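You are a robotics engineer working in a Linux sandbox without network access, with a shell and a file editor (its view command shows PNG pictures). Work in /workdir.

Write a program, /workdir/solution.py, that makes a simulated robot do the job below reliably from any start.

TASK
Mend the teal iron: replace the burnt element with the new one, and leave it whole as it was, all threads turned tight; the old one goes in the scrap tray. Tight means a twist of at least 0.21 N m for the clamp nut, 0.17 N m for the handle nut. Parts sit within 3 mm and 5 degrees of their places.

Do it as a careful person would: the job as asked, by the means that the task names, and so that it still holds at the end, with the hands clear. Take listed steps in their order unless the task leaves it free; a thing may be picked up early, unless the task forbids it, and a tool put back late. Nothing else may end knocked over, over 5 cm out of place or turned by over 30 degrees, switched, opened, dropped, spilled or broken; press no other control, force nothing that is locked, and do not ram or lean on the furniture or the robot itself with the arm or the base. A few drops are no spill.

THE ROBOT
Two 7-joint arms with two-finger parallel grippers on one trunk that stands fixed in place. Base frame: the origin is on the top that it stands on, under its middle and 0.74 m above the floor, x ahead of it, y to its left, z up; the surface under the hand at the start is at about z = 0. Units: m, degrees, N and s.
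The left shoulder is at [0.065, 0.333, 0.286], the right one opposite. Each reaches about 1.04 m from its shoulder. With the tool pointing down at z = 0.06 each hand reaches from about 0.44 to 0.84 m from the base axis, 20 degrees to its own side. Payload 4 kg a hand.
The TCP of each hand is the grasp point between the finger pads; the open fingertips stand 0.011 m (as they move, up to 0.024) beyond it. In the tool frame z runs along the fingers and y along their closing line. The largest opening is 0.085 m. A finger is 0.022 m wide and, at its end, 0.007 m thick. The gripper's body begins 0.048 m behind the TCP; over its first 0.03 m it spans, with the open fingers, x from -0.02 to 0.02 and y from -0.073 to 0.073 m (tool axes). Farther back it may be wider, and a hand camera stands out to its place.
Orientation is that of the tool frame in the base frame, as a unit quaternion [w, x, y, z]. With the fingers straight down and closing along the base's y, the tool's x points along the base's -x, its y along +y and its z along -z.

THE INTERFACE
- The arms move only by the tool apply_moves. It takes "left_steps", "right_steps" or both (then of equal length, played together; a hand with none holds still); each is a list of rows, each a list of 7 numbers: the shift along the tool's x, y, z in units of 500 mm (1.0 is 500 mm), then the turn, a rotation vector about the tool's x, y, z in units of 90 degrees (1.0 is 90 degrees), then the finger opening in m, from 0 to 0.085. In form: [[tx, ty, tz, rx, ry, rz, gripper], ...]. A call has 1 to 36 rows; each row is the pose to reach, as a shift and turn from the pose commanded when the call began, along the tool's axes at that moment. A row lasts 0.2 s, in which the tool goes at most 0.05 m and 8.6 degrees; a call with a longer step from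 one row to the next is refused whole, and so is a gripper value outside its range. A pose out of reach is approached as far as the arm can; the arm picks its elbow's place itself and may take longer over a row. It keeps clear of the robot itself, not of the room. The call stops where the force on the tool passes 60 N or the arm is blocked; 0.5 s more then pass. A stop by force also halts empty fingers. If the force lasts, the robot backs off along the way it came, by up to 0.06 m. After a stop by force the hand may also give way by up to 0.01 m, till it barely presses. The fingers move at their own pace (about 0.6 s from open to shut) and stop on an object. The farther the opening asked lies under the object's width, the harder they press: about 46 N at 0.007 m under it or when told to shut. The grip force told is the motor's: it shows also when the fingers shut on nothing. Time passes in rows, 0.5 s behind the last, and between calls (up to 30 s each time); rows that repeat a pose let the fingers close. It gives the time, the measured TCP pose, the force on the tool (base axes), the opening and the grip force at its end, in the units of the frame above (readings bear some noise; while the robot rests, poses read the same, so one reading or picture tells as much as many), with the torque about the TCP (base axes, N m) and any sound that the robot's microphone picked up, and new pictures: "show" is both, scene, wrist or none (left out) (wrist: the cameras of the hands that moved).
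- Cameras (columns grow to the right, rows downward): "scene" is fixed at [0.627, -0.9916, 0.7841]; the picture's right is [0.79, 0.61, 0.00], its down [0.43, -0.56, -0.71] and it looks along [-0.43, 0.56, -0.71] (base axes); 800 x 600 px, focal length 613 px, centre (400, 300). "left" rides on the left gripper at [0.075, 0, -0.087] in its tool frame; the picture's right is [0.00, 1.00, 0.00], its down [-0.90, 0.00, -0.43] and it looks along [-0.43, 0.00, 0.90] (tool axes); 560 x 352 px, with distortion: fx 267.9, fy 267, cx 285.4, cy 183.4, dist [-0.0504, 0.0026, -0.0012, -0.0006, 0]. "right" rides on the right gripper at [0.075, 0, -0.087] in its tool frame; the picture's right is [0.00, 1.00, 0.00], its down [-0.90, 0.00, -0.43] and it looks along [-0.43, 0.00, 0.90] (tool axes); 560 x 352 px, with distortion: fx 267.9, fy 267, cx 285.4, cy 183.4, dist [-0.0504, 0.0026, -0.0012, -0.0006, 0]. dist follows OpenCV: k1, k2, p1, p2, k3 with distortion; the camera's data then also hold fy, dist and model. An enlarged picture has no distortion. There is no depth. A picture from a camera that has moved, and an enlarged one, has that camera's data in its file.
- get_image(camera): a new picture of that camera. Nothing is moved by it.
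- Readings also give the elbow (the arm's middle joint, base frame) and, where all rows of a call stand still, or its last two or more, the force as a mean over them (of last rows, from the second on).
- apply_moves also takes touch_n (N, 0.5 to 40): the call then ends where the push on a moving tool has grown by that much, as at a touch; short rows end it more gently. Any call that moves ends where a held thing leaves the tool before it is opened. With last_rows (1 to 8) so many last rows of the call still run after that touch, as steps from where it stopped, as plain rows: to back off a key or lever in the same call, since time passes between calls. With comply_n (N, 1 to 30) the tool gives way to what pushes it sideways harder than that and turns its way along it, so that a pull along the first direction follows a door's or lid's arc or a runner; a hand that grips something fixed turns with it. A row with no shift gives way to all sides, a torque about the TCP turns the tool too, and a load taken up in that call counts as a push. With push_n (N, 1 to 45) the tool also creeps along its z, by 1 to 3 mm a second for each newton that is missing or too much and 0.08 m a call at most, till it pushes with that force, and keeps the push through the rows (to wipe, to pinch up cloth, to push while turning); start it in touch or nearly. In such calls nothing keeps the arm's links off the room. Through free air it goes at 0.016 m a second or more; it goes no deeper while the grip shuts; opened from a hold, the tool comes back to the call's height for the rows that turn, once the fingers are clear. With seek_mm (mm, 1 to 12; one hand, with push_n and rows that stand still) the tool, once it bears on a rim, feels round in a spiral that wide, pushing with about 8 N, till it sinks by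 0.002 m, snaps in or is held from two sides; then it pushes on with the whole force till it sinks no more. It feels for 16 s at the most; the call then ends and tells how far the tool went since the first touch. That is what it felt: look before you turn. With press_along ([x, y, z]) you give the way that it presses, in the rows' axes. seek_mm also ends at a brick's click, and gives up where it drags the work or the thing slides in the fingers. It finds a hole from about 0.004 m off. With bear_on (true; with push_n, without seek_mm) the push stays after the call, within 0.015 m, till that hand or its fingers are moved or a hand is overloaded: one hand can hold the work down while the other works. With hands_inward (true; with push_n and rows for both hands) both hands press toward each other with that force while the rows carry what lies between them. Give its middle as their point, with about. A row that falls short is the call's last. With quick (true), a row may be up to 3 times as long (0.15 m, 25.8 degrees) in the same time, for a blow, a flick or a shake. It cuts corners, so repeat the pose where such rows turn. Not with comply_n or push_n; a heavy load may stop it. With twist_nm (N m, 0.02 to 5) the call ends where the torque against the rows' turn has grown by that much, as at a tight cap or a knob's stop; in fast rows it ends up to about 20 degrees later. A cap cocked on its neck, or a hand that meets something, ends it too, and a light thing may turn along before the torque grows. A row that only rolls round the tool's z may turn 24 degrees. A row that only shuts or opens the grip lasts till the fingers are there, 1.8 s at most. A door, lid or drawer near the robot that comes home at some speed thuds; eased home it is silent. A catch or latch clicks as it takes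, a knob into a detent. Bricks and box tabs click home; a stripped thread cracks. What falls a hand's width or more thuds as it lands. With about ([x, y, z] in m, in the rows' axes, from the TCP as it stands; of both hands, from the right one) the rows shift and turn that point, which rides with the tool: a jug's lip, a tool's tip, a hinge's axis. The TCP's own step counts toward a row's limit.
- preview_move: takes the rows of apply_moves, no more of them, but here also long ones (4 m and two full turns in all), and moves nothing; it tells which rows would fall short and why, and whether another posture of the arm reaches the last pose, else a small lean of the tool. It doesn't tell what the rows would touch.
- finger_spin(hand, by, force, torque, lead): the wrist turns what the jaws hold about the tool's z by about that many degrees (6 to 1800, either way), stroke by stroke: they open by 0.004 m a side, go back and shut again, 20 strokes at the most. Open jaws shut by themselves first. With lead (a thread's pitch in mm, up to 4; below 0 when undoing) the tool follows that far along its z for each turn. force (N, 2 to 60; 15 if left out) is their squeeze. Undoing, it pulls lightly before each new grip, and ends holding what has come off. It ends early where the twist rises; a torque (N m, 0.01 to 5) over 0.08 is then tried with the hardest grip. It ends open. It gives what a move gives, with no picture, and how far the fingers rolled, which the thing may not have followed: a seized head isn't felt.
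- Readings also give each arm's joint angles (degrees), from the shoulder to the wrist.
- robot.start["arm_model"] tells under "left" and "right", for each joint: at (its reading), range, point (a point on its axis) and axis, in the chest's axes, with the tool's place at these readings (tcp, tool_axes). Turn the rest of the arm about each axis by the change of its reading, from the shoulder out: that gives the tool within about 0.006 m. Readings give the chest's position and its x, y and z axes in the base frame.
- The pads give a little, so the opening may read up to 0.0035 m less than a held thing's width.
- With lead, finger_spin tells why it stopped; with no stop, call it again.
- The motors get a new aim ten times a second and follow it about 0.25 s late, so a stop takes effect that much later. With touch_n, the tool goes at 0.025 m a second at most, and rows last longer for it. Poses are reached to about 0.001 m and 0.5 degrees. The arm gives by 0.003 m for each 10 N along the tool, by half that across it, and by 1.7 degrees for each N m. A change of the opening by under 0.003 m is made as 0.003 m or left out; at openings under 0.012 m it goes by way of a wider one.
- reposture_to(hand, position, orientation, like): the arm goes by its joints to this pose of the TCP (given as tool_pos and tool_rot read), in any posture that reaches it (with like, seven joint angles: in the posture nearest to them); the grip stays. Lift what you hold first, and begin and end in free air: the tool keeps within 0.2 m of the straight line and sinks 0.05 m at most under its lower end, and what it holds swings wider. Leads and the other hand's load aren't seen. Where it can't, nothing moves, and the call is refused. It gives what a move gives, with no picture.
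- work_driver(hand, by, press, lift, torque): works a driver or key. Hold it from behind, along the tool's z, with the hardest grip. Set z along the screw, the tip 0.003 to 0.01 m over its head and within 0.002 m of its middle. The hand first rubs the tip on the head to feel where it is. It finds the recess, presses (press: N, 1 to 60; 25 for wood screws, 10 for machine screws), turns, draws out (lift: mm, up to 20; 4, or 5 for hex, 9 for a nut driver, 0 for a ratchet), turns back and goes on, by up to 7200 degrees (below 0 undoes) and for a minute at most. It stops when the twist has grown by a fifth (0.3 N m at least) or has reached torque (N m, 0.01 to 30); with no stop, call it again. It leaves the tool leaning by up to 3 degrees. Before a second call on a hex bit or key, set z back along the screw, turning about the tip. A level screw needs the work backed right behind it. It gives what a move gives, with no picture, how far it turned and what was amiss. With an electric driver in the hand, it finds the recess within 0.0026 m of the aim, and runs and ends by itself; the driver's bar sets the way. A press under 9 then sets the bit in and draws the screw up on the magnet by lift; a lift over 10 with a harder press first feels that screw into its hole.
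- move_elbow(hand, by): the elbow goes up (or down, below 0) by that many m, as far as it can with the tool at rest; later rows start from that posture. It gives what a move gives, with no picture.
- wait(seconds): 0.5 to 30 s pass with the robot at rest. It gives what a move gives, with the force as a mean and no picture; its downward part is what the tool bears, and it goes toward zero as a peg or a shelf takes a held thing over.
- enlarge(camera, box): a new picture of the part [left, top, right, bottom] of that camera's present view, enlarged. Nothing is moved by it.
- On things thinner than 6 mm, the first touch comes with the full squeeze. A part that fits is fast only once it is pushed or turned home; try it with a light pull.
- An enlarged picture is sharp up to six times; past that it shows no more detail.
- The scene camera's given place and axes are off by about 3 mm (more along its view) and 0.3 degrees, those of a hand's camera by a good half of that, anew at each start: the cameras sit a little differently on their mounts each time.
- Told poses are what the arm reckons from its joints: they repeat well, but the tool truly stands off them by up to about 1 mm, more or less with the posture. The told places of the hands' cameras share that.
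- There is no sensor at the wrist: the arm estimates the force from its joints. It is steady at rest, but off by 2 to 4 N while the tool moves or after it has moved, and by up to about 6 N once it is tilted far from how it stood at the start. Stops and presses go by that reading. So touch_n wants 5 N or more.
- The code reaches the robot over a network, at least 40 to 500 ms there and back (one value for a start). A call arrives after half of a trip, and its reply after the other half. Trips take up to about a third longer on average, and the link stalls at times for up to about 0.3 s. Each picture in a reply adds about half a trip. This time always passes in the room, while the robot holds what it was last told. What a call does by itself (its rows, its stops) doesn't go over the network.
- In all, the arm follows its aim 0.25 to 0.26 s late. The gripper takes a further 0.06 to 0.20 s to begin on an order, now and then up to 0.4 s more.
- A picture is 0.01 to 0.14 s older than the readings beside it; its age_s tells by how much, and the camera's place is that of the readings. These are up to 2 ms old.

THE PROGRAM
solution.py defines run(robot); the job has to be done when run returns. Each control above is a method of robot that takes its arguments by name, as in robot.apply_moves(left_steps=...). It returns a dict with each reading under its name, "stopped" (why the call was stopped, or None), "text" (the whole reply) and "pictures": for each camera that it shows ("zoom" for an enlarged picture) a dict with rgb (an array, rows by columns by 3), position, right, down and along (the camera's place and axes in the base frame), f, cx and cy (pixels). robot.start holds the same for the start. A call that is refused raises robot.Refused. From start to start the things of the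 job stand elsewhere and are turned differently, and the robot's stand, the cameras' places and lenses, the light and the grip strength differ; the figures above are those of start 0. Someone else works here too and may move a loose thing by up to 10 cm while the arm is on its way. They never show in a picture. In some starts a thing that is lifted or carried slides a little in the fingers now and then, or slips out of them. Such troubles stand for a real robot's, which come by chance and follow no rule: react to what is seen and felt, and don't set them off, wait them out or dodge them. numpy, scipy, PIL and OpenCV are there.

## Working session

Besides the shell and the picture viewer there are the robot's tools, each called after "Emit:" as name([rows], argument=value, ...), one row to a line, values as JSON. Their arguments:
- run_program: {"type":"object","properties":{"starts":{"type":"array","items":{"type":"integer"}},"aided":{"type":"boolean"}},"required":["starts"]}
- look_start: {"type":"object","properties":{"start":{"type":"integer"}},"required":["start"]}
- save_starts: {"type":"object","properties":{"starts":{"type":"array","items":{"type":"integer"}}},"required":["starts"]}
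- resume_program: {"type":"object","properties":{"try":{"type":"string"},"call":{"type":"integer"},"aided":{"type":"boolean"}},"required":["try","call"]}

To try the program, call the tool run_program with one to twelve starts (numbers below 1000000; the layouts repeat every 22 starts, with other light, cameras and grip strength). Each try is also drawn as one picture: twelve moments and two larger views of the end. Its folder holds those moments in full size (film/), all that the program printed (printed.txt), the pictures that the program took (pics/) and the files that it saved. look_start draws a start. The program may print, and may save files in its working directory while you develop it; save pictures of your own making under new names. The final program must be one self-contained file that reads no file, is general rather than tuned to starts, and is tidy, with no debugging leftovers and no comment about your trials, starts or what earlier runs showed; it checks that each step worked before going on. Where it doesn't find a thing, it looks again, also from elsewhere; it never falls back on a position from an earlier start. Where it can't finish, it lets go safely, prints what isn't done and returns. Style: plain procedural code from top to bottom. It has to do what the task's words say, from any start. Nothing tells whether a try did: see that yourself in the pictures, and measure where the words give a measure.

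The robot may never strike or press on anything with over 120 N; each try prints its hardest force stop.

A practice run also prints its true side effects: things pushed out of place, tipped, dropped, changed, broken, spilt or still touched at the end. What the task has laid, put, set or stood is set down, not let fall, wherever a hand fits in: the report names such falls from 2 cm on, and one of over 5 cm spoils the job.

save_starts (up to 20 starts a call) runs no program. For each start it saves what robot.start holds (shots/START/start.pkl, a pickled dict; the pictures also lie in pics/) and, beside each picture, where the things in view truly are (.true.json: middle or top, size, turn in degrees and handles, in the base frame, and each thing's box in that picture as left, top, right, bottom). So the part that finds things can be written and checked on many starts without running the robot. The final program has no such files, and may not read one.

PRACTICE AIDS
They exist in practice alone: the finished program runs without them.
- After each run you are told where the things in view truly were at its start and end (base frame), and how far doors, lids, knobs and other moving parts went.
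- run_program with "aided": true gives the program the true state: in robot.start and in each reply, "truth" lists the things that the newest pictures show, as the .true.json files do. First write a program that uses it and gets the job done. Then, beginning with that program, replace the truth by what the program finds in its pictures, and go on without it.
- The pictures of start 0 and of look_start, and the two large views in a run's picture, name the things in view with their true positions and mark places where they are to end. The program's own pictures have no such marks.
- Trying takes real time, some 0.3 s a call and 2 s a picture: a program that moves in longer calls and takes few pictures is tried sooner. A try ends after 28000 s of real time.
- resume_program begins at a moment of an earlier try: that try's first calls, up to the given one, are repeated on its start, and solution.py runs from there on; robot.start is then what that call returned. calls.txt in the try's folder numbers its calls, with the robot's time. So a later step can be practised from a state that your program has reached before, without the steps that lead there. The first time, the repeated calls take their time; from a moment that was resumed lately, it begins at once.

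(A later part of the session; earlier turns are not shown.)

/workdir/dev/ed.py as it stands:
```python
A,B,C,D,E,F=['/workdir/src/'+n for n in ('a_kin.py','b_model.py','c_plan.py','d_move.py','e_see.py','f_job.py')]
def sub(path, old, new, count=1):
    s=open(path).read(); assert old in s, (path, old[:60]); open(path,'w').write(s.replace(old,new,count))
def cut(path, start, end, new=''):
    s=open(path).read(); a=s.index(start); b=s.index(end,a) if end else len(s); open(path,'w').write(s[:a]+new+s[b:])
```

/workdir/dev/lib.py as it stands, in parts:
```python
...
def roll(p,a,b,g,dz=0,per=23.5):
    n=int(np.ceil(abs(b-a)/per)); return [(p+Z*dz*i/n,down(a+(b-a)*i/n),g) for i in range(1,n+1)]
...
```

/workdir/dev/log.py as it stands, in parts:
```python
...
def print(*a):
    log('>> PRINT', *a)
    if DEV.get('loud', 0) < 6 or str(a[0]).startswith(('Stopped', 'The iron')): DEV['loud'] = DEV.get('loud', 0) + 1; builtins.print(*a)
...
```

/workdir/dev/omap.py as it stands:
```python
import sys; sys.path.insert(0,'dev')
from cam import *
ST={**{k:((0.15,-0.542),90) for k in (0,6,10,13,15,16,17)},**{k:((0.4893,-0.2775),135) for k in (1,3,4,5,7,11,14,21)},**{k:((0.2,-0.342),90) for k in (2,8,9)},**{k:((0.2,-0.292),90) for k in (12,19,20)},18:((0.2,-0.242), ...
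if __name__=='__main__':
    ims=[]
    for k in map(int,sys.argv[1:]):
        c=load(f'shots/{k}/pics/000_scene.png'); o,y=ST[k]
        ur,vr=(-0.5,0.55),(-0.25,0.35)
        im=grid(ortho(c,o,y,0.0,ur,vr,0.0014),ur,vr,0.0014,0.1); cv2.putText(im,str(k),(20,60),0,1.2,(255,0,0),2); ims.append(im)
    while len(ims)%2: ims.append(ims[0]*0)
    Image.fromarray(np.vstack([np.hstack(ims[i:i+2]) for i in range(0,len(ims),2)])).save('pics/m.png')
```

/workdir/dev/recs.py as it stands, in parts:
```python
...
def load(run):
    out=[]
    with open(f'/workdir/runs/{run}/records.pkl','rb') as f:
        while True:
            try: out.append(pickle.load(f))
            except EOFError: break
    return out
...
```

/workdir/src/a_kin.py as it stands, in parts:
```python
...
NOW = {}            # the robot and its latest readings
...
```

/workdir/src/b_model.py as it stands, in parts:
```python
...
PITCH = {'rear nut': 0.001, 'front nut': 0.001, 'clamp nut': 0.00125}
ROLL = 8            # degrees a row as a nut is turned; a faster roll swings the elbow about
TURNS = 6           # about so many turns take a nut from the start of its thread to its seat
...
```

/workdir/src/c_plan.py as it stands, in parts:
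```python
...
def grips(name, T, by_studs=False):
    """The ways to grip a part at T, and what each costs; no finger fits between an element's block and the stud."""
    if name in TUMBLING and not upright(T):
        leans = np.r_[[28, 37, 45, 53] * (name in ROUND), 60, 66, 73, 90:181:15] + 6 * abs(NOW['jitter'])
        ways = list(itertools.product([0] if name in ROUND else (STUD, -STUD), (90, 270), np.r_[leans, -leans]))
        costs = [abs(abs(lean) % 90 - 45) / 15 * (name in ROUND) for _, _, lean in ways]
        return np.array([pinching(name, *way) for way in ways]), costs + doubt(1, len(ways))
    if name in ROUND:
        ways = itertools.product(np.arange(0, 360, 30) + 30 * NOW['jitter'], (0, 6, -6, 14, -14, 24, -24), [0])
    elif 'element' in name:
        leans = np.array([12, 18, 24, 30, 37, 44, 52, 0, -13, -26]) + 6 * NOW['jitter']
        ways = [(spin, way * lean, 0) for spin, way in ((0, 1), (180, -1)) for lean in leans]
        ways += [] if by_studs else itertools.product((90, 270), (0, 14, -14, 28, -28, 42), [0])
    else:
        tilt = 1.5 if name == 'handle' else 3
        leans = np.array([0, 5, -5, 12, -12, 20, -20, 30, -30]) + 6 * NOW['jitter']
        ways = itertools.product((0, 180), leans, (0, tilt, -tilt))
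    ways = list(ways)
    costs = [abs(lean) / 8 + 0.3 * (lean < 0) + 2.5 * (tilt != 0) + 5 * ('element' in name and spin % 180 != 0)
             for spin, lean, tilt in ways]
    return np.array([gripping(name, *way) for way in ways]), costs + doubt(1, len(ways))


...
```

```bash
cd /workdir; cat dev/recs.py; cat > /tmp/k.py <<'EOF'
import pickle,cv2,numpy as np,sys
ims=[]
for run in sys.argv[1:]:
    f=open(f'/workdir/runs/{run}/records.pkl','rb'); last=None; row=[]
    while True:
        try: r=pickle.load(f)
        except EOFError: break
        t=[t for t in r['truth'] or [] if t['name']=='heat knob']
        if t:
            T=r['place'].get('knob'); y=np.degrees(np.arctan2(T[1,0],T[0,0])) if T is not None else 0
            cur=(t[0]['yaw'],round(y))
            if cur!=last: print(run,r['n'],r['kind'],r['name'],t[0]['centre'],'true',cur[0],'believed',cur[1])
            last=cur
        if r['name']=='knob' and r['kind']=='sighted': row.append(cv2.imdecode(np.frombuffer(r['png'],np.uint8),1))
    ims.append(np.hstack([cv2.resize(i,(500,314)) for i in (row+[row[0]*0]*3)[:3]]))
cv2.imwrite('/workdir/pics/m.png',np.vstack(ims))
EOF
python /tmp/k.py 053_start136 053_start152 053_start146
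```

```text
import pickle, numpy as np, cv2
def load(run):
    out=[]
    with open(f'/workdir/runs/{run}/records.pkl','rb') as f:
        while True:
            try: out.append(pickle.load(f))
            except EOFError: break
    return out
def img(r): return cv2.imdecode(np.frombuffer(r['png'],np.uint8),1)
def sheet(ims, cols, out='/workdir/pics/m.png', w=None):
    h,ww=ims[0].shape[:2]
    if w: h,ww=int(h*w/ww),w
    ims=[cv2.resize(i,(ww,h),interpolation=cv2.INTER_AREA) for i in ims]
    while len(ims)%cols: ims.append(ims[0]*0)
    cv2.imwrite(out,np.vstack([np.hstack(ims[k:k+cols]) for k in range(0,len(ims),cols)]))
053_start136 1 find_iron sole [0.489, -0.278, 0.069] true 135.0 believed 0
053_start136 4 find_leaflet leaflet [0.489, -0.278, 0.069] true 135.0 believed 135
053_start136 95 sighted rear nut [0.489, -0.279, 0.069] true 134.0 believed 135
053_start136 153 sighted front nut [0.488, -0.279, 0.069] true 135.0 believed 135
053_start136 202 sighted knob [0.517, -0.477, 0.007] true 124.0 believed 135
053_start136 544 sighted front nut [0.489, -0.278, 0.069] true 124.0 believed 136
053_start136 559 sighted front nut [0.489, -0.279, 0.069] true 125.0 believed 136
053_start136 603 sighted sole [0.488, -0.279, 0.069] true 124.0 believed 136
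053_start136 636 sighted rear nut [0.488, -0.279, 0.069] true 124.0 believed 135
053_start152 1 find_iron sole [0.2, -0.292, 0.069] true 90.0 believed 0
053_start152 4 find_leaflet leaflet [0.2, -0.292, 0.069] true 90.0 believed 90
053_start152 92 sighted rear nut [0.201, -0.292, 0.069] true 91.0 believed 90
053_start152 170 check_hold handle [0.2, -0.292, 0.069] true 91.0 believed 91
053_start152 199 sighted knob [0.33, -0.402, 0.007] true 90.0 believed 91
053_start152 520 sighted sole [0.2, -0.29, 0.069] true 82.0 believed 91
053_start152 524 sighted handle [0.2, -0.29, 0.069] true 82.0 believed 90
053_start152 543 sighted front nut [0.2, -0.29, 0.069] true 82.0 believed 91
053_start152 558 sighted front nut [0.201, -0.29, 0.069] true 81.0 believed 91
053_start152 607 sighted rear nut [0.2, -0.289, 0.069] true 81.0 believed 90
053_start146 1 find_iron sole [0.489, -0.278, 0.069] true 135.0 believed 0
053_start146 4 find_leaflet leaflet [0.489, -0.278, 0.069] true 135.0 believed 135
053_start146 480 locate knob [0.417, -0.016, 0.007] true 134.0 believed 135
053_start146 528 sighted sole [0.488, -0.277, 0.069] true 133.0 believed 134
053_start146 553 sighted front nut [0.488, -0.277, 0.069] true 133.0 believed 133
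053_start146 618 sighted rear nut [0.487, -0.277, 0.069] true 133.0 believed 134
```

View /workdir/pics/m.png

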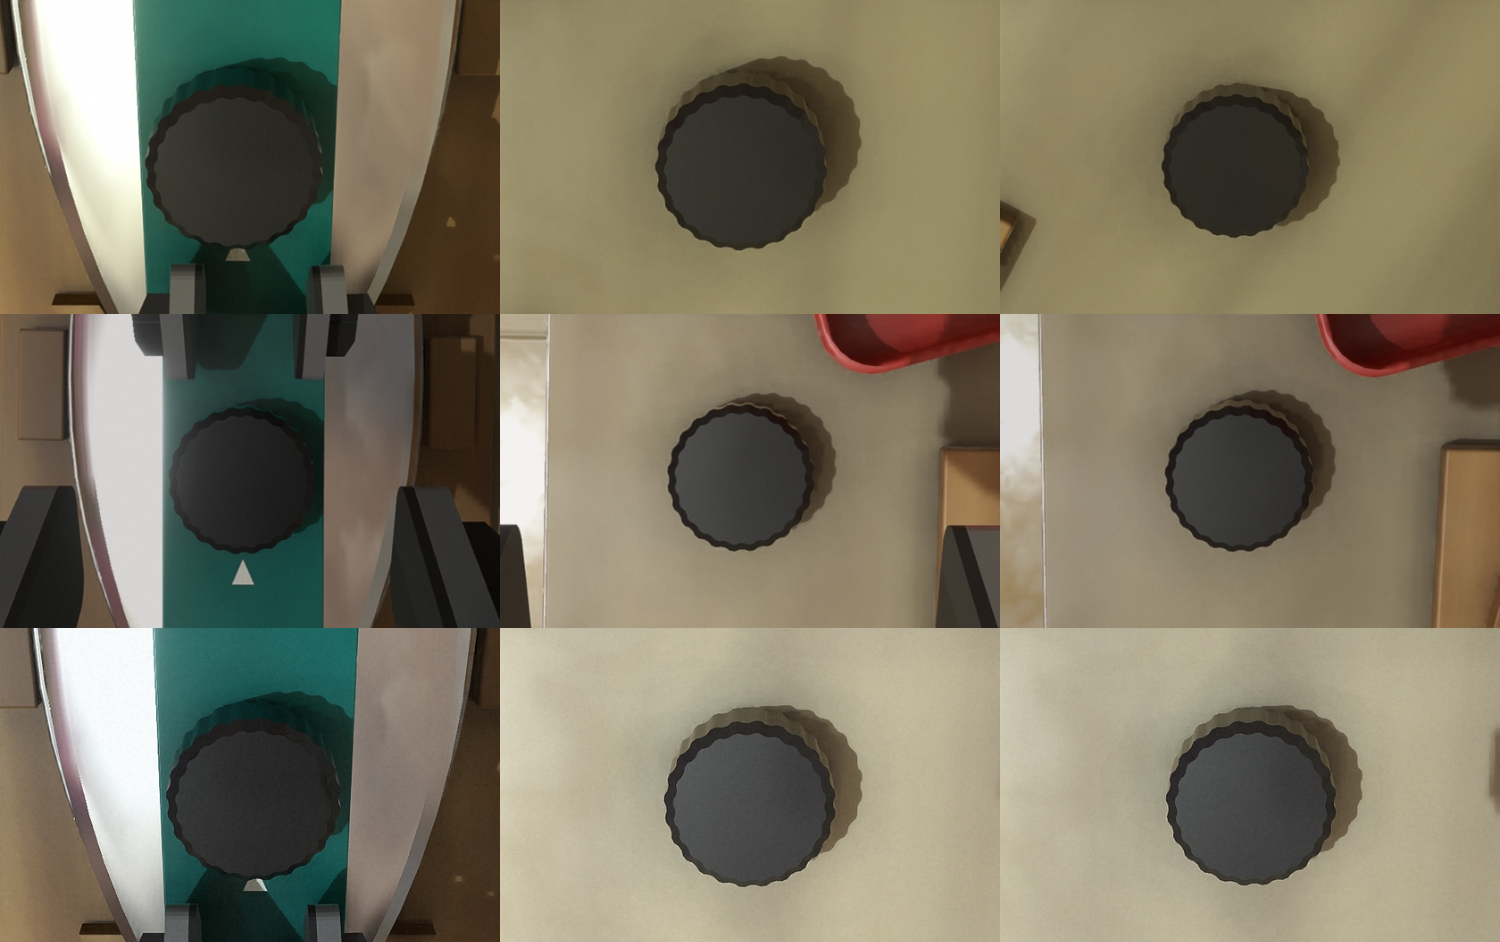

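```bash
cd /workdir && awk '/bring knob bench/,/bring hood bench/' runs/053_start136/log.txt | cut -c1-250; echo ======; awk '/bring knob iron/,/bring handle iron/' runs/053_start152/log.txt | cut -c1-250
```

```text
## [675] bring knob bench
## [675] plan_route knob bench
   -> 0.5s {'keys': [[0.487, -0.281, 0.087, 314.951, 0.0, 180.0], [0.515, -0.477, 0.025, 314.951, 0.0, 180.0]], 'cost': -1.244}
## [675] attempt knob
## [675] pull_knob
180 [683] r repos0 {'like': [-20.0, 0.0, 0.0, 55.0, 0.0, 100.0, 0.0]} p[0.4242, -0.4625, 0.6066] a[-20.3, -25.0, 179.9] F[2.0, -1.0, 1.3] T-0.15 w0.0419 q[-14, 0, 6, 55, 0, 100, 0]  
181 [691] l repos0 {'like': [63.0, 35.0, -0.0, 110.0, 123.0, 15.0, 43.0]} p[0.4084, -0.2022, 0.1542] a[135.2, 45.1, 180.0] F[-2.3, 2.6, 2.1] T-0.13 w0.0851 q[62, 35, -2, 110, 122, 16, 44]  
182 [692] l apply1  p[0.4082, -0.2023, 0.1542] a[134.7, 45.2, 179.9] F[-2.7, 1.6, 1.3] T-0.08 w0.0237 q[61, 35, -2, 110, 123, 16, 44]  
183 [694] l apply7  p[0.4532, -0.2466, 0.0905] a[134.7, 45.2, 179.9] F[-1.0, 1.3, 0.4] T0.04 w0.0237 q[58, 48, -3, 99, 130, 17, 40]  
184 [696] l apply6 {'touch_n': 6} p[0.453, -0.2476, 0.0866] a[134.7, 45.6, 180.0] F[-0.6, 0.7, 1.1] T-0.14 w0.0237 q[57, 48, -5, 99, 131, 18, 39] row 6 (left hand): TOUCH 
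185 [698] l apply5 {'push_n': 45, 'bear_on': True} p[0.4545, -0.2505, 0.0861] a[134.9, 47.0, 180.0] F[-9.5, 11.3, 37.1] T-0.1 w0.0243 q[56, 49, -7, 99, 133, 21, 38]  
## [698] approach knob
186 [701] r repos0 {'like': [7.0, 25.0, 0.0, 102.0, 0.0, 53.0, -52.0]} p[0.486, -0.281, 0.1706] a[-44.9, -0.2, 179.8] F[1.6, 1.4, -0.8] T-0.02 w0.0419 q[7, 25, 1, 102, 0, 53, -51]  
187 [702] r apply1  p[0.4869, -0.2809, 0.17] a[-44.9, -0.2, 179.8] F[1.0, 1.0, -0.1] T-0.08 w0.048 q[7, 25, 1, 102, 0, 53, -51]  
@@ sighted knob #32 0s True scores [0.55] [  0.4873  -0.281    0.062  134.9512   0.       0.    ] moved 0.8 err [-1.7 -2.   0. ] yaw 0.0 tilt 0
189 [703] r apply1  p[0.4869, -0.2809, 0.1704] a[-44.9, -0.2, 179.8] F[1.0, 1.0, -0.2] T-0.08 w0.048 q[7, 25, 1, 102, 0, 53, -51]  
190 [707] r apply5 {'touch_n': 6} p[0.4874, -0.2813, 0.087] a[-44.9, -0.2, 179.8] F[3.5, 2.4, 0.8] T-0.14 w0.048 q[7, 33, 1, 107, 0, 40, -51]  
191 [709] r apply1  p[0.488, -0.2804, 0.0886] a[-44.8, 0.0, 180.4] F[3.7, 3.2, 0.2] T-0.18 w0.0358 q[7, 33, 1, 107, -1, 40, -50]  
192 [714] r apply18 {'touch_n': 36} p[0.4874, -0.2804, 0.1223] a[-44.9, -0.0, 180.3] F[3.0, 0.6, 1.9] T-0.11 w0.0358 q[7, 29, 1, 106, -1, 45, -50]  ['heard: pop']
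## [714] lift knob
193 [714] r apply1 {'touch_n': 10} p[0.4869, -0.2807, 0.1232] a[-44.9, -0.0, 180.3] F[2.6, 0.7, 0.6] T-0.14 w0.0358 q[7, 29, 1, 106, -1, 45, -50]  
194 [717] l apply8  p[0.4087, -0.2006, 0.1211] a[134.9, 43.2, 179.8] F[-0.7, -0.6, 1.1] T0.09 w0.0237 q[60, 39, -4, 109, 126, 17, 42]  
195 [724] l repos0 {'like': [-10.0, 0.0, 0.0, 55.0, 0.0, 100.0, 0.0]} p[0.4422, 0.3956, 0.6073] a[10.1, -24.8, 180.0] F[-0.7, 2.6, 1.6] T-0.27 w0.0237 q[3, 0, 12, 55, 0, 100, 0]  
196 [727] r apply10  p[0.5154, -0.4771, 0.1238] a[-44.8, 0.0, 179.7] F[0.2, 1.7, -0.1] T-0.25 w0.0355 q[-16, 34, 3, 95, -2, 50, -26]  
@@ check_hold knob #32 0s False scores [] [  0.5153  -0.4772   0.0987 135.2272  -0.0187   0.2555] moved 201.7 err [-0.7 -0.2  0.7] yaw 0.0 tilt 0
197 [728] r apply1  p[0.5155, -0.4771, 0.1236] a[-44.8, 0.0, 179.7] F[0.2, 1.8, -0.1] T-0.24 w0.0355 q[-16, 34, 3, 95, -2, 50, -26]  
## [728] lay_down knob right
198 [732] r apply5 {'touch_n': 6} p[0.5158, -0.4772, 0.0373] a[-44.8, 0.0, 179.7] F[2.2, 1.6, -0.1] T-0.16 w0.0355 q[-16, 43, 2, 99, -2, 38, -25]  
199 [735] r apply11 {'touch_n': 6} p[0.5158, -0.477, 0.0259] a[-44.8, 0.0, 179.7] F[1.8, 1.1, 1.1] T-0.12 w0.0355 q[-16, 44, 2, 100, -2, 37, -25] row 9 (right hand): TOUCH 
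200 [736] r apply1  p[0.5158, -0.477, 0.0259] a[-44.8, 0.0, 179.7] F[2.0, 1.0, 0.7] T-0.13 w0.0483 q[-16, 44, 2, 100, -2, 37, -25]  
201 [738] r apply8  p[0.5152, -0.4771, 0.17] a[-44.8, 0.0, 179.7] F[1.6, 2.1, -1.4] T-0.2 w0.0483 q[-16, 30, 4, 92, -2, 58, -25]  
@@ sighted knob #33 0s True scores [0.66] [  0.5149  -0.4778   0.     134.9512   0.       0.    ] moved 0.8 err [-2.1 -0.8  0. ] yaw 0.0 tilt 0
## [738] bring hood bench
======
## [1545] bring knob iron
## [1545] plan_route knob iron
   -> 0.1s {'keys': [[0.329, -0.397, 0.027, -89.018, -14.0, 180.0], [0.2, -0.285, 0.089, -89.504, -14.0, 180.0]], 'cost': 1.76}
## [1545] attempt knob
492 [1547] l repos0 {'like': [44.0, 31.0, -28.0, 29.0, 13.0, 105.0, -23.0]} p[0.3828, -0.1272, 0.5263] a[-36.3, -15.2, 170.4] F[0.9, 1.1, 0.9] T0.05 w0.0545 q[43, 30, -28, 29, 13, 105, -23]  
493 [1551] l repos0 {'like': [75.0, 41.0, -0.0, 75.0, -4.0, 51.0, 16.0]} p[0.1995, -0.2845, 0.1699] a[-89.5, -14.3, 179.9] F[1.1, 1.5, 0.5] T-0.08 w0.0545 q[74, 40, -2, 75, -3, 50, 16]  
494 [1552] l apply1  p[0.1996, -0.2845, 0.1696] a[-89.5, -14.2, 180.0] F[1.0, 1.2, 0.2] T-0.06 w0.0484 q[74, 40, -2, 75, -3, 50, 16]  
@@ sighted sole #62 0s True scores [0.59] [ 0.2003 -0.2889  0.     90.8768  0.      0.    ] moved 0.9 err [ 0.1  1.1 -0. ] yaw -0.1 tilt 0
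## [1552] approach knob
496 [1555] l repos0 {'like': [68.0, 69.0, -0.0, 15.0, -5.0, 83.0, 22.0]} p[0.3298, -0.397, 0.1697] a[-88.9, -14.1, 179.9] F[0.0, 2.3, 1.2] T-0.11 w0.0484 q[67, 69, -2, 16, -4, 82, 21]  
497 [1556] l apply1  p[0.3297, -0.397, 0.1699] a[-89.0, -14.2, 180.0] F[0.1, 2.6, 0.9] T-0.08 w0.0484 q[67, 69, -2, 16, -4, 82, 21]  
@@ sighted knob #63 0s True scores [0.69] [ 0.3291 -0.4016  0.     90.9816  0.      0.    ] moved 0.6 err [-0.9  0.4  0. ] yaw 0.0 tilt 0
499 [1557] l apply1  p[0.3289, -0.3981, 0.1705] a[-89.0, -14.2, 180.0] F[-0.6, 2.9, 0.6] T-0.06 w0.0484 q[67, 69, -2, 15, -4, 83, 21]  
500 [1564] l apply8 {'touch_n': 6} p[0.3286, -0.3975, 0.0267] a[-89.0, -14.2, 180.0] F[1.5, 3.1, 1.6] T-0.07 w0.0484 q[67, 73, -2, 33, -3, 61, 23]  
501 [1565] l apply1  p[0.3288, -0.3976, 0.0276] a[-89.0, -14.2, 180.0] F[0.7, 1.6, 0.9] T-0.12 w0.036 q[67, 73, -2, 33, -3, 61, 23]  
## [1565] lift knob
502 [1570] l apply5 {'touch_n': 10} p[0.329, -0.3974, 0.1256] a[-89.0, -14.2, 180.0] F[0.7, 2.5, 0.1] T0.0 w0.036 q[67, 68, -2, 25, -3, 74, 22]  
503 [1572] l apply8  p[0.1998, -0.2844, 0.1258] a[-89.3, -13.9, 180.0] F[1.0, 2.3, 0.4] T0.01 w0.0357 q[75, 44, -1, 78, -4, 45, 16]  
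@@ check_hold knob #63 0s False scores [] [ 0.1998 -0.2882  0.0987 90.6532 -0.1117 -0.0021] moved 198.4 err [-0.2  0.7 -0.3] yaw 0.0 tilt 0
## [1572] slide_on knob left
504 [1573] l apply4  p[0.2, -0.2851, 0.1044] a[-89.4, -14.3, 179.9] F[0.2, 0.8, 1.2] T0.01 w0.0357 q[75, 45, -1, 80, -4, 42, 17]  
505 [1574] l apply2  p[0.2008, -0.2856, 0.1048] a[-89.6, -13.9, 180.4] F[0.8, 0.8, 1.0] T-0.06 w0.0357 q[75, 45, -1, 79, -4, 42, 16]  
506 [1575] l apply2  p[0.2001, -0.285, 0.1056] a[-89.4, -14.0, 179.6] F[0.1, 2.0, 0.0] T0.06 w0.0357 q[74, 45, -1, 79, -4, 42, 17]  
507 [1576] l apply2  p[0.2001, -0.2849, 0.1052] a[-89.1, -13.9, 180.3] F[0.2, 2.1, 0.6] T0.04 w0.0357 q[75, 45, -1, 79, -4, 42, 16]  
508 [1578] l apply8 {'touch_n': 6} p[0.2, -0.2851, 0.0912] a[-89.1, -13.9, 180.3] F[0.4, 1.5, 1.9] T-0.04 w0.0357 q[75, 46, -1, 80, -4, 40, 16] row 7 (left hand): TOUCH 
509 [1579] l apply1  p[0.2001, -0.2851, 0.091] a[-89.1, -13.9, 180.3] F[0.6, 1.5, 1.2] T-0.04 w0.0484 q[75, 46, -1, 80, -4, 40, 16]  
## [1579] press_knob left
510 [1580] l apply3  p[0.2009, -0.2936, 0.1145] a[-89.1, -13.9, 180.3] F[0.2, 3.3, 0.7] T-0.15 w0.0484 q[75, 45, -1, 76, -3, 44, 15]  
511 [1582] l apply1  p[0.2008, -0.2933, 0.1142] a[-89.1, -13.9, 180.3] F[0.3, 3.2, 0.7] T-0.15 w0.0 q[75, 45, -1, 77, -3, 44, 15]  
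512 [1584] l apply9 {'touch_n': 6} p[0.2005, -0.2941, 0.103] a[-89.1, -13.9, 180.3] F[0.6, 0.9, 2.1] T-0.09 w0.0 q[75, 46, -1, 77, -3, 43, 15] row 9 (left hand): TOUCH 
513 [1586] l apply5 {'push_n': 45} p[0.2004, -0.2946, 0.1013] a[-89.1, -14.3, 180.4] F[-2.3, 15.6, 40.3] T-0.12 w0.0 q[75, 46, -1, 78, -3, 42, 15]  ['heard: snap']
514 [1586] l apply1  p[0.2006, -0.2948, 0.1015] a[-89.3, -13.9, 180.0] F[-0.8, 7.4, 20.3] T-0.06 w0.0 q[75, 47, -2, 77, -3, 43, 16]  
515 [1588] l apply1  p[0.2008, -0.2946, 0.1018] a[-89.4, -13.8, 180.1] F[0.9, 2.8, 0.9] T-0.02 w0.0476 q[75, 47, -2, 77, -3, 43, 16]  
516 [1590] l apply3  p[0.2008, -0.2929, 0.1474] a[-89.4, -13.8, 180.1] F[2.1, 2.1, 0.1] T-0.19 w0.0476 q[75, 43, -2, 74, -3, 49, 15]  
## [1590] bring handle iron
```

```bash
cd /workdir && cat > /tmp/k2.py <<'EOF'
import pickle,numpy as np,sys,glob,os
for p in sorted(glob.glob('/workdir/runs/0[3-5]*/records.pkl')):
    f=open(p,'rb'); seq=[]; last=None
    try:
      while True:
        try: r=pickle.load(f)
        except EOFError: break
        t=[t for t in r['truth'] or [] if t['name']=='heat knob']
        T=r['place'].get('knob')
        if t and T is not None:
            y=np.degrees(np.arctan2(T[1,0],T[0,0])); z=t[0]['centre'][2]; e=round((t[0]['yaw']-y+180)%360-180)
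            st='on' if 0.066<z<0.072 else 'bench' if z<0.01 else 'air'
            if last is None or st!=last[0] or abs(e-last[1])>1: seq.append(f'{st}:{e}'); last=(st,e)
    except Exception as e: seq.append(str(e)[:20])
    if len(seq)>1: print(p.split('/')[3],*seq)
EOF
python /tmp/k2.py
```

```text
032_start3 on:0 air:1 bench:1 air:-11 on:-12 on:0
033_start23 on:0 air:0 bench:0 air:0 on:0
033_start24 on:0 air:0 bench:1 air:0 on:0
033_start25 on:0 air:0 bench:0 air:0 on:0 on:-2 on:0
033_start28 on:0 air:0 bench:0 air:0 on:0
033_start30 on:0 air:0 bench:0 air:0 on:-1
033_start31 on:0 air:0 bench:0 air:0 on:0
033_start32 on:0 air:0 bench:0 air:1 on:0
033_start34 on:0 air:0 bench:0
033_start35 on:0 air:0 bench:0
033_start40 on:0 air:0 bench:-1
033_start43 on:0 air:0 bench:0 air:0 on:0 on:-2
036_start45 on:0 bench:1 on:0
036_start47 on:0 bench:0 on:1
037_start18 on:0 bench:0
037_start24 on:0 bench:0
037_start28 on:-2 on:0
037_start3 on:0 bench:0 on:1
037_start44 on:0 bench:0
037_start46 on:0 bench:0
038_start18 on:0 bench:-1 bench:2 on:3
038_start28 on:-2 on:0 bench:-10 on:-14
038_start44 on:0 bench:0 on:0
038_start46 on:0 bench:-1 on:-1
038_start5 on:0 bench:0 on:-1
039_start50 on:0 bench:0 on:3 on:1
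039_start56 on:0 bench:-1 on:0
041_start48 on:0 bench:0 on:0
041_start51 on:0 bench:0 on:0
041_start52 on:0 bench:0 bench:3 on:3
041_start53 on:0 bench:0 on:1 on:-2 on:0
041_start54 on:1 on:-1 bench:-1 on:-1 on:1
041_start57 on:0 bench:0 on:-2
041_start63 on:0 bench:0 on:0 on:-2
041_start64 on:1 on:-1 bench:-1 on:-1
042_start55 on:0 bench:0 on:0
042_start58 on:0 bench:0 on:0
042_start59 on:0 bench:0 on:-6
042_start60 on:0 bench:0 on:-1
042_start61 on:0 bench:-1 on:0
042_start62 on:0 bench:0 on:0
042_start65 on:0 bench:0 on:-7
042_start66 on:-1 bench:0 on:0
043_start58 bench:0 air:0
045_start58 bench:76 bench:-89
046_start58 bench:76 bench:-89
047_start67 on:0 bench:0 on:0 on:-3
047_start68 on:0 bench:-1 on:-1 on:1 on:-1
047_start72 on:0 bench:-1 on:0
053_start134 on:0 bench:0 on:0
053_start136 on:0 bench:-11 on:-11
053_start142 on:0 bench:0 on:-1 on:1
053_start145 on:0 bench:-1 on:-1
053_start146 on:0 bench:0 on:-1
053_start152 on:0 bench:-1 on:-9
```

```bash
cd /workdir && cat > /tmp/k3.py <<'EOF'
import pickle,numpy as np,sys,glob,os,re
def yaw(T): return np.degrees(np.arctan2(T[1,0],T[0,0]))
for p in sorted(glob.glob('/workdir/runs/0[3-5]*/records.pkl')):
    run=p.split('/')[3]
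    if run[:3]<'036': continue
    recs=[]; f=open(p,'rb')
    try:
        while True:
            r=pickle.load(f); t=[t for t in r['truth'] or [] if t['name']=='heat knob']
            if t: recs.append((r['n'],t[0]['yaw'],t[0]['centre'][2]))
    except Exception: pass
    if not recs: continue
    L=open(p.replace('records.pkl','log.txt')).read().split('\n'); out=[]
    for i,l in enumerate(L):
        if re.search(r'## \[\d+\] lift knob',l):
            pat=r'^(\d+) \[\d+\] (\w) apply\d+ .*?a\[([-\d.]+), ([-\d.]+), ([-\d.]+)\].* w([\d.]+) '
            rows=[(j,re.match(pat,L[j])) for j in range(i-4,i+30) if j<len(L)]; rows=[(j,m) for j,m in rows if m]
            h=[m for j,m in rows if j>i][0][2]; rows=[m for j,m in rows if m[2]==h]
            held=[]
            for m in rows:
                if 0.034<float(m[6])<0.037: held.append(m)
                elif held: break
            if not held: continue
            n0,n1=int(held[0][1]),int(held[-1][1])
            b=[r for r in recs if r[0]<=n0]; a=[r for r in recs if r[0]>n1]
            if not a or not b: continue
            spin=(float(held[0][3])-b[-1][1]+180)%360-180; spin2=(float(held[-1][3])-a[0][1]+180)%360-180
            out.append(f"spin {spin:5.0f} lean {float(held[0][4]):4.0f} d {(spin-spin2+180)%360-180:4.0f} w {float(held[0][6])*1000:.1f}>{float(held[-1][6])*1000:.1f}")
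    print(run,' | '.join(out))
EOF
python /tmp/k3.py
```

```text
036_start44 
036_start45 spin   179 lean   -0 d    0 w 35.8>35.8 | spin   179 lean   -0 d   -0 w 35.8>35.8
036_start46 
036_start47 spin   180 lean   -0 d    0 w 36.0>36.0 | spin    -0 lean   -0 d    0 w 36.0>36.0
037_start18 spin     0 lean   14 d    0 w 35.9>35.9
037_start24 spin   179 lean  -24 d   -0 w 36.0>36.0
037_start28 
037_start3 spin   180 lean   -0 d   -0 w 36.0>36.0 | spin    -0 lean    0 d    1 w 36.0>36.0
037_start44 spin   150 lean    6 d    0 w 36.0>36.0
037_start46 spin  -180 lean  -24 d   -0 w 36.0>36.0
038_start18 spin  -180 lean  -24 d   -0 w 35.9>35.9 | spin   -63 lean   -0 d   -0 w 35.9>35.9
038_start28 spin     1 lean  -24 d   -9 w 35.9>35.5 | spin  -140 lean    0 d   -4 w 35.5>35.5
038_start44 spin   150 lean    6 d    0 w 36.0>36.0 | spin   180 lean   -0 d    0 w 36.0>36.0
038_start46 spin  -179 lean  -24 d    0 w 36.0>36.0 | spin  -179 lean  -24 d   -0 w 36.0>36.0
038_start5 spin   180 lean    0 d    0 w 36.0>36.0 | spin     0 lean   -0 d   -0 w 36.0>36.0
039_start50 spin  -180 lean    6 d    0 w 35.8>35.8 | spin  -150 lean    0 d    4 w 35.8>35.8
039_start56 spin     0 lean   24 d   -1 w 36.0>36.0 | spin  -179 lean  -14 d    1 w 36.0>36.0
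040_start56 
041_start48 spin  -180 lean   -0 d    0 w 35.9>35.9 | spin   -60 lean    0 d    0 w 35.9>35.9
041_start51 spin   180 lean   -0 d    0 w 36.0>36.0 | spin  -180 lean   -0 d    0 w 36.0>36.0
041_start52 spin     0 lean   24 d    0 w 36.0>36.0 | spin  -160 lean   24 d   -0 w 36.0>36.0
041_start53 spin    -1 lean   24 d   -0 w 35.8>35.8 | spin   180 lean  -24 d    1 w 35.8>35.8
041_start54 spin  -179 lean    6 d    0 w 36.0>36.0 | spin  -179 lean    0 d    0 w 36.0>36.0
041_start57 spin  -179 lean    6 d    0 w 36.0>36.0 | spin     0 lean   -0 d   -2 w 36.0>36.0
041_start63 spin     1 lean   24 d    1 w 35.9>35.9 | spin   180 lean  -14 d   -0 w 35.9>35.9
041_start64 spin     1 lean   24 d    0 w 36.0>36.0 | spin  -179 lean  -14 d   -0 w 36.0>36.0
042_start55 spin   180 lean   -0 d    0 w 36.1>36.1 | spin  -180 lean   -0 d    0 w 36.1>36.1
042_start58 spin  -180 lean   -0 d    0 w 36.1>36.1 | spin  -180 lean   -0 d    0 w 36.1>36.1
042_start59 spin   150 lean    6 d    0 w 36.0>36.0 | spin   150 lean    0 d   -6 w 36.0>35.6
042_start60 spin  -180 lean    6 d    0 w 35.9>35.9 | spin  -180 lean    0 d   -0 w 35.9>35.9
042_start61 spin  -179 lean    6 d   -0 w 35.9>35.9 | spin  -179 lean   -0 d    0 w 35.9>35.9
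042_start62 spin     1 lean   14 d    0 w 36.0>36.0 | spin  -179 lean   -6 d    0 w 36.0>36.0
042_start65 spin  -180 lean    0 d    0 w 36.0>36.0 | spin     0 lean    0 d   -7 w 36.0>35.6
042_start66 spin   149 lean    6 d   -0 w 36.0>36.0 | spin   180 lean   -0 d    0 w 36.0>36.0
043_start58 spin   150 lean   28 d   60 w 36.1>36.1
044_start58 
045_start58 
046_start58 
047_start67 spin  -180 lean    0 d    0 w 35.9>35.9 | spin   180 lean   -0 d   -1 w 35.9>35.9
047_start68 spin  -179 lean  -24 d    0 w 36.0>36.0 | spin  -179 lean  -24 d    0 w 36.0>36.0
047_start72 spin  -180 lean    6 d    0 w 35.9>35.9 | spin  -150 lean    0 d    0 w 35.9>35.9
050_start123 
053_start134 spin  -180 lean  -24 d    0 w 36.0>36.0 | spin  -180 lean  -24 d    0 w 36.0>36.0
053_start136 spin  -180 lean    0 d  -11 w 35.8>35.5 | spin  -139 lean    0 d   -0 w 35.5>35.5
053_start142 spin   150 lean    6 d    0 w 36.0>36.0 | spin   150 lean    0 d   -0 w 36.0>36.0
053_start145 spin   151 lean    6 d    0 w 36.1>36.1 | spin     0 lean   -0 d   -1 w 36.1>36.1
053_start146 spin   180 lean   -0 d    0 w 35.9>35.9 | spin  -180 lean   -0 d   -0 w 35.9>35.9
053_start152 spin  -180 lean  -24 d   -1 w 36.0>36.0 | spin  -179 lean  -14 d   -8 w 36.0>35.7
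```

```bash
cd /workdir && python - <<'EOF'
exec(open('dev/ed.py').read())
sub(C,"""        ways = itertools.product(np.arange(0, 360, 30) + 30 * NOW['jitter'], (0, 6, -6, 14, -14, 24, -24), [0])
""","""        spins = np.arange(KNOB_FLAT * (name == 'knob'), 360, 30) + 30 * NOW['jitter']
        ways = itertools.product(spins, (0, 6, -6, 14, -14, 24, -24), [0])
""")
sub(B,"""ROLL = 8  ""","""KNOB_FLAT = 10      # from this side, and each 30 degrees on, the pads lie flat on the knob and it does not turn in them
ROLL = 8  """)
EOF
tail -22 runs/053_start142/log.txt | cut -c1-220
(python dev/offline.py 11 0 0 0 1 2 3 4 5 6 7 8 10 > /tmp/oa.txt 2>&1 &) ; timeout 570 python dev/offline.py 11 0 0 9 11 12 13 14 15 16 17 18 19 20 21 > /tmp/ob.txt 2>&1; cat /tmp/oa.txt /tmp/ob.txt; for k in $(seq 0 21); do echo $k $(grep -o '<hold .> knob[^)]*)' /tmp/off$k.txt) $(grep -o 'knob:. l[-0-9]* t[-0-9]* handle' /tmp/off$k.txt); done
```

```text
827 [2275] r apply21  p[0.1517, -0.5959, 0.1482] a[89.8, 0.1, 180.1] F[-3.7, -1.5, 0.2] T-0.39 w0.0248 q[-68, 11, 4, 129, -1, 40, 162]  
828 [2281] r apply18 {'twist_nm': 0.3} p[0.1522, -0.597, 0.148] a[-50.3, 0.0, 180.0] F[-0.5, -2.2, -0.1] T-0.16 w0.0248 q[-47, 12, 28, 130, -8, 40, 31]  
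829 [2286] r apply21  p[0.1518, -0.5957, 0.1481] a[89.9, 0.1, 180.1] F[-0.9, -1.0, 1.4] T-0.28 w0.0244 q[-68, 11, 3, 129, -1, 40, 162]  
830 [2291] r apply18 {'twist_nm': 0.3} p[0.1523, -0.5968, 0.1479] a[-50.6, 0.1, 179.7] F[-2.7, -2.3, 0.5] T-0.38 w0.0244 q[-46, 12, 28, 130, -8, 40, 30]  
831 [2297] r apply21  p[0.1517, -0.5959, 0.1482] a[89.8, 0.2, 180.0] F[-2.8, -0.7, 0.7] T-0.26 w0.0248 q[-68, 11, 3, 130, -1, 40, 162]  
832 [2302] r apply18 {'twist_nm': 0.3} p[0.1522, -0.597, 0.1475] a[-50.7, 0.1, 179.8] F[-3.2, -1.9, 0.1] T-0.32 w0.0248 q[-47, 12, 28, 130, -8, 40, 30]  
833 [2307] r apply21  p[0.1518, -0.5959, 0.1476] a[89.7, 0.0, 180.3] F[-2.9, -0.7, 1.5] T-0.23 w0.0248 q[-68, 11, 3, 129, 0, 40, 161]  
834 [2312] r apply18 {'twist_nm': 0.3} p[0.1519, -0.5969, 0.1473] a[-50.6, 0.1, 180.2] F[-3.1, -1.4, -0.1] T-0.44 w0.0248 q[-47, 12, 28, 130, -9, 40, 31]  
835 [2317] r apply21  p[0.1517, -0.5958, 0.1469] a[89.5, -0.2, 180.0] F[-2.5, 0.3, 0.6] T-0.22 w0.0244 q[-69, 11, 3, 129, -1, 40, 162]  
836 [2321] r apply18 {'twist_nm': 0.3} p[0.1524, -0.5963, 0.1465] a[-50.3, 0.0, 179.7] F[-1.4, -2.4, 0.1] T-0.23 w0.0244 q[-47, 12, 28, 130, -8, 40, 30]  
837 [2327] r apply21  p[0.1515, -0.5956, 0.147] a[89.8, 0.0, 180.2] F[-2.8, -0.8, -0.7] T-0.28 w0.0248 q[-69, 11, 3, 129, -1, 40, 162]  
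838 [2333] r apply18 {'twist_nm': 0.3} p[0.1517, -0.5965, 0.1462] a[-48.2, 0.2, 180.1] F[-0.6, -0.6, -0.2] T-0.22 w0.0244 q[-48, 12, 28, 130, -8, 40, 33] row 18 (right hand): the torque grew by the amount asked 
839 [2339] r apply21  p[0.1516, -0.5956, 0.147] a[90.2, 0.1, 180.1] F[-3.3, 0.1, 0.6] T-0.4 w0.0248 q[-69, 11, 3, 130, 0, 40, 162]  
840 [2340] r apply18 {'twist_nm': 0.3} p[0.1517, -0.5956, 0.147] a[85.1, 0.1, 180.2] F[-1.3, -0.7, 0.0] T-0.45 w0.0248 q[-68, 11, 4, 129, 0, 40, 157] row 2 (right hand): the torque grew by the amount asked 
841 [2342] r apply4  p[0.1516, -0.5954, 0.147] a[89.9, -0.2, 180.2] F[-3.1, -1.7, 1.2] T-0.28 w0.0248 q[-69, 11, 3, 129, -1, 40, 162]  
842 [2343] r apply18 {'twist_nm': 0.3} p[0.1516, -0.5961, 0.147] a[86.7, 0.1, 180.2] F[-0.1, 1.2, 0.9] T-0.27 w0.0244 q[-68, 11, 3, 129, -1, 40, 158] row 2 (right hand): the torque grew by the amount asked 
843 [2345] r apply4  p[0.1515, -0.5956, 0.1469] a[90.0, 0.0, 179.8] F[-1.9, -1.0, 0.9] T-0.24 w0.0248 q[-69, 11, 3, 130, -1, 40, 162]  
844 [2347] r apply1  p[0.1521, -0.5949, 0.1469] a[90.0, 0.0, 179.8] F[-0.7, -0.5, 0.4] T-0.26 w0.0384 q[-69, 11, 2, 130, -1, 39, 162]  
845 [2348] r apply4  p[0.1521, -0.5956, 0.2069] a[90.0, 0.2, 179.8] F[-1.3, 0.0, -2.1] T-0.13 w0.0384 q[-69, 4, 3, 123, 0, 53, 162]  
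   -> 1.4s True
846 [2357] r repos0 {'like': [10.0, 0.0, 0.0, 55.0, 0.0, 100.0, 0.0]} p[0.4419, -0.2614, 0.6063] a[10.4, -25.1, 179.9] F[0.4, -0.6, -2.2] T-0.11 w0.0384 q[-17, 1, -27, 54, 0, 100, 0]  
>> PRINT The iron is mended.
0 24s spots 12s
1 23s spots 7s
2 75s spots 59s
3 21s spots 7s
4 25s spots 7s
5 23s spots 8s
6 22s spots 8s
7 20s spots 6s
8 115s spots 99s
10 25s spots 13s
9 154s spots 137s
11 23s spots 8s
12 36s spots 21s
13 53s spots 40s
14 22s spots 6s
15 20s spots 6s
16 32s spots 18s
17 18s spots 6s
18 37s spots 29s
19 20s spots 11s
20 27s spots 18s
21 12s spots 4s
0 <hold l> knob:r l-6 t90(-0.27,0.21,90) knob:r l-6 t-90 handle
1 <hold l> knob:r l-6 t0(0.01,-0.13,0) knob:r l-0 t-0 handle
2 <hold r> knob:l l24 t0(-0.10,-0.12,0) knob:l l24 t0 handle
3 <hold l> knob:r l-6 t45(-0.16,0.10,45) knob:r l-0 t-45 handle
4 <hold l> knob:r l-6 t0(0.19,0.06,0) knob:r l-0 t0 handle
5 <hold l> knob:r l-6 t0(0.01,-0.13,-0) knob:r l-0 t0 handle
6 <hold l> knob:r l-6 t45(-0.14,0.12,45) knob:r l-0 t-45 handle
7 <hold l> knob:r l-6 t0(-0.04,0.14,0) knob:r l-0 t0 handle
8 <hold r> knob:l l24 t0(-0.08,-0.13,0) knob:l l24 t0 handle
9 <hold r> knob:l l24 t0(-0.08,-0.13,0) knob:l l24 t-0 handle
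10 <hold l> knob:r l-6 t0(-0.16,-0.09,0) knob:r l-0 t0 handle
11 <hold l> knob:r l-6 t0(-0.08,0.14,0) knob:r l-0 t-0 handle
12 <hold r> knob:l l-24 t0(-0.11,-0.12,-0) knob:l l14 t0 handle
13 <hold l> knob:r l-6 t0(-0.16,-0.09,0) knob:r l-0 t-0 handle
14 <hold l> knob:r l-6 t0(0.18,-0.09,0) knob:r l-0 t-0 handle
15 <hold l> knob:r l-6 t0(-0.12,-0.13,0) knob:r l-0 t0 handle
16 <hold l> knob:r l-6 t0(-0.12,-0.13,0) knob:r l-0 t0 handle
17 <hold l> knob:r l-24 t150(-0.16,0.12,150) knob:r l6 t-150 handle
18 <hold r> knob:l l-14 t0(0.03,0.12,-0) knob:l l-6 t0 handle
19 <hold r> knob:l l-14 t-0(0.08,0.14,0) knob:l l-6 t0 handle
20 <hold r> knob:l l24 t0(-0.11,-0.13,0) knob:l l14 t0 handle
21 <hold l> knob:r l-6 t0(-0.14,0.14,0) knob:r l-0 t0 handle
```

```bash
cd /workdir && cat > solution.py <<'EOF'
import numpy as np
from scipy.spatial.transform import Rotation as R
def run(robot):
    s = robot.start
    hand = min(('left', 'right'), key=lambda h: s[h + '_tool_pos'][2])
    rot = R.from_quat(np.roll(s[hand + '_tool_rot'], -1))
    axis = rot.inv().apply([0, 0, 1])
    def nuts():
        r = robot.get_image(camera=hand)
        c = [(np.round(t.get('centre', t.get('top')), 4).tolist(), t.get('yaw')) for t in r.get('truth') or [] if t['name'] == 'handle nut']
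        return sorted(c, key=lambda t: t[0][1])
    def turn(by, opening):
        n = int(abs(by) / 6) + 1
        return robot.apply_moves(**{hand + '_steps': [[0, 0, 0, *(axis * by * (k + 1) / n / 90), opening] for k in range(n)]})
    def torque():
        v = [robot.wait(seconds=0.5)[hand + '_ft_torque'][2] for _ in range(12)]
        return round(float(np.mean(v)), 2), round(float(np.std(v)), 2)
    def fingers(w): robot.apply_moves(**{hand + '_steps': [[0, 0, 0, 0, 0, 0, w]]})
    print(nuts())
    fingers(0.038); print('open', torque()); turn(6, 0.038); print('ccw', torque())
    for k in range(3): turn(-2, 0.038); print('free', torque())
    fingers(0); print('shut', nuts(), torque())
    for k in range(20):
        r = turn(-2, 0); print(-2 * k - 2, nuts(), torque(), [l for l in r['text'].split('\n') if 'heard' in l])
    fingers(0.038); print('open', nuts(), torque())
EOF
```

```text
(no output)
```

Emit:
resume_program(try="053_start142", call=843, aided=true)

```text
start 142: the program ran to its end; ended at 2714 s after 374 calls; force stops 0; side effects: none; picture: runs/054_start142/film.png
truly, at the start (base frame, m): new element middle [0.198, -0.267, 0.012], turned 83.0 degrees; iron hood middle [0.15, -0.538, 0.039], turned 90.0 degrees; iron handle middle [0.15, -0.542, 0.091], turned 90.0 degrees; heat knob middle [0.15, -0.542, 0.069], turned 90.0 degrees; handle nut middle [0.15, -0.599, 0.127], turned 90.0 degrees; handle nut middle [0.15, -0.485, 0.127], turned 90.0 degrees; scrap tray top [0.142, -0.782, 0.004], turned 82.0 degrees; scrap tray middle [0.142, -0.782, 0.011], turned 82.0 degrees; soleplate middle [0.15, -0.53, 0.07], turned 90.0 degrees; grip pillar middle [0.07, -0.93, 0.023], turned -90.0 degrees; leaflet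 middle [-0.168, -0.426, 0.133], turned 78.0 degrees; brass nut middle [0.14, -0.93, 0.007], turned -90.0 degrees; red reel middle [0.25, -0.045, 0.021], turned -90.0 degrees; cockerel latch middle [0.24, -0.94, 0.037], turned 90.0 degrees; wooden grip middle [-0.015, -0.965, 0.012], turned 90.0 degrees; blue reel middle [0.25, -0.12, 0.021], turned -90.0 degrees
truly, at the end (base frame, m): iron hood middle [0.152, -0.536, 0.039], turned 90.0 degrees; iron handle middle [0.152, -0.54, 0.091], turned 90.0 degrees; heat knob middle [0.151, -0.54, 0.069], turned 89.0 degrees; handle nut middle [0.151, -0.597, 0.127], turned 71.0 degrees; handle nut middle [0.15, -0.483, 0.127], turned 67.0 degrees; burnt element middle [0.144, -0.781, 0.016], turned 172.0 degrees; scrap tray top [0.142, -0.782, 0.004], turned 82.0 degrees; soleplate middle [0.15, -0.528, 0.07], turned 90.0 degrees; scrap tray middle [0.142, -0.782, 0.011], turned 82.0 degrees; leaflet middle [-0.168, -0.426, 0.133], turned 78.0 degrees; brass nut middle [0.14, -0.93, 0.007], turned -90.0 degrees; grip pillar middle [0.07, -0.93, 0.023], turned -90.0 degrees; cockerel latch middle [0.24, -0.94, 0.037], turned 90.0 degrees; wooden grip middle [-0.015, -0.965, 0.012], turned 90.0 degrees; brass nut middle [0.14, -1.0, 0.007], turned -90.0 degrees; reel pin middle [0.105, -0.185, 0.044], turned -90.0 degrees
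[([0.151, -0.597, 0.127], 98.0), ([0.15, -0.483, 0.127], 67.0)]
open (-0.24, 0.0)
ccw (-0.36, 0.0)
free (-0.21, 0.01)
free (-0.28, 0.01)
free (-0.31, 0.0)
shut [([0.151, -0.597, 0.127], 98.0), ([0.15, -0.483, 0.127], 67.0)] (-0.42, 0.02)
-2 [([0.152, -0.597, 0.127], 98.0), ([0.15, -0.483, 0.127], 67.0)] (-0.44, 0.06) []
-4 [([0.152, -0.597, 0.127], 98.0), ([0.15, -0.483, 0.127], 67.0)] (-0.48, 0.08) []
-6 [([0.152, -0.597, 0.127], 97.0), ([0.15, -0.483, 0.127], 67.0)] (-0.43, 0.07) []
-8 [([0.152, -0.597, 0.127], 96.0), ([0.15, -0.483, 0.127], 67.0)] (-0.44, 0.09) []
-10 [([0.152, -0.597, 0.127], 94.0), ([0.15, -0.483, 0.127], 67.0)] (-0.38, 0.04) []
-12 [([0.152, -0.596, 0.127], 93.0), ([0.15, -0.482, 0.127], 67.0)] (-0.42, 0.03) []
-14 [([0.151, -0.597, 0.127], 91.0), ([0.15, -0.483, 0.127], 67.0)] (-0.53, 0.06) []
-16 [([0.151, -0.597, 0.127], 90.0), ([0.15, -0.483, 0.127], 67.0)] (-0.35, 0.04) []
-18 [([0.151, -0.596, 0.127], 88.0), ([0.15, -0.482, 0.127], 67.0)] (-0.34, 0.06) []
-20 [([0.151, -0.596, 0.127], 86.0), ([0.15, -0.482, 0.127], 67.0)] (-0.36, 0.06) []
-22 [([0.151, -0.596, 0.127], 85.0), ([0.15, -0.482, 0.127], 67.0)] (-0.38, 0.06) []
-24 [([0.151, -0.596, 0.127], 83.0), ([0.15, -0.482, 0.127], 67.0)] (-0.33, 0.08) []
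-26 [([0.152, -0.597, 0.127], 82.0), ([0.15, -0.483, 0.127], 67.0)] (-0.27, 0.09) []
-28 [([0.151, -0.597, 0.127], 80.0), ([0.15, -0.483, 0.127], 67.0)] (-0.29, 0.05) []
-30 [([0.151, -0.597, 0.127], 78.0), ([0.15, -0.483, 0.127], 67.0)] (-0.15, 0.04) []
-32 [([0.151, -0.597, 0.127], 77.0), ([0.15, -0.483, 0.127], 67.0)] (-0.07, 0.07) []
-34 [([0.151, -0.597, 0.127], 76.0), ([0.15, -0.483, 0.127], 67.0)] (-0.05, 0.09) []
-36 [([0.151, -0.597, 0.127], 74.0), ([0.15, -0.483, 0.127], 67.0)] (-0.04, 0.07) []
-38 [([0.151, -0.597, 0.127], 73.0), ([0.15, -0.483, 0.127], 67.0)] (-0.06, 0.06) []
-40 [([0.151, -0.597, 0.127], 72.0), ([0.15, -0.483, 0.127], 67.0)] (-0.13, 0.04) []
open [([0.151, -0.597, 0.127], 71.0), ([0.15, -0.483, 0.127], 67.0)] (-0.27, 0.0)
```

```bash
cd /workdir; cat > solution.py <<'EOF'
import numpy as np
from scipy.spatial.transform import Rotation as R
def run(robot):
    s = robot.start
    hand = min(('left', 'right'), key=lambda h: s[h + '_tool_pos'][2])
    rot = R.from_quat(np.roll(s[hand + '_tool_rot'], -1))
    axis = rot.inv().apply([0, 0, 1])
    def nut():
        r = robot.get_image(camera=hand)
        c = sorted([(t['centre'][1], t.get('yaw')) for t in r.get('truth') or [] if t['name'] == 'handle nut'])
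        return int(c[0][1])
    def turn(by, opening, step=6):
        n = int(abs(by) / step) + 1
        return robot.apply_moves(**{hand + '_steps': [[0, 0, 0, *(axis * by * (k + 1) / n / 90), opening] for k in range(n)]})
    def fingers(w): return robot.apply_moves(**{hand + '_steps': [[0, 0, 0, 0, 0, 0, w]]})
    def line(tag, by, count, w, look=True):
        out = []
        for k in range(count):
            r = turn(by, w); out.append('%s:%.2f' % (nut() if look else '', r[hand + '_ft_torque'][2]))
        print(tag, *out)
    fingers(0.038); turn(-70, 0.038); fingers(0)
    line('undo', 5, 14, 0)
    line('do', -5, 13, 0)
    fingers(0.038); turn(65, 0.038)
    line('empty', -5, 16, 0.038, False)
    turn(80, 0.038); fingers(0)
    line('on', -5, 16, 0)
    fingers(0.038); fingers(0)
    line('undo', 5, 16, 0)
    line('do', -5, 20, 0)
    fingers(0.038); print(nut())
EOF
```

```text
(no output)
```

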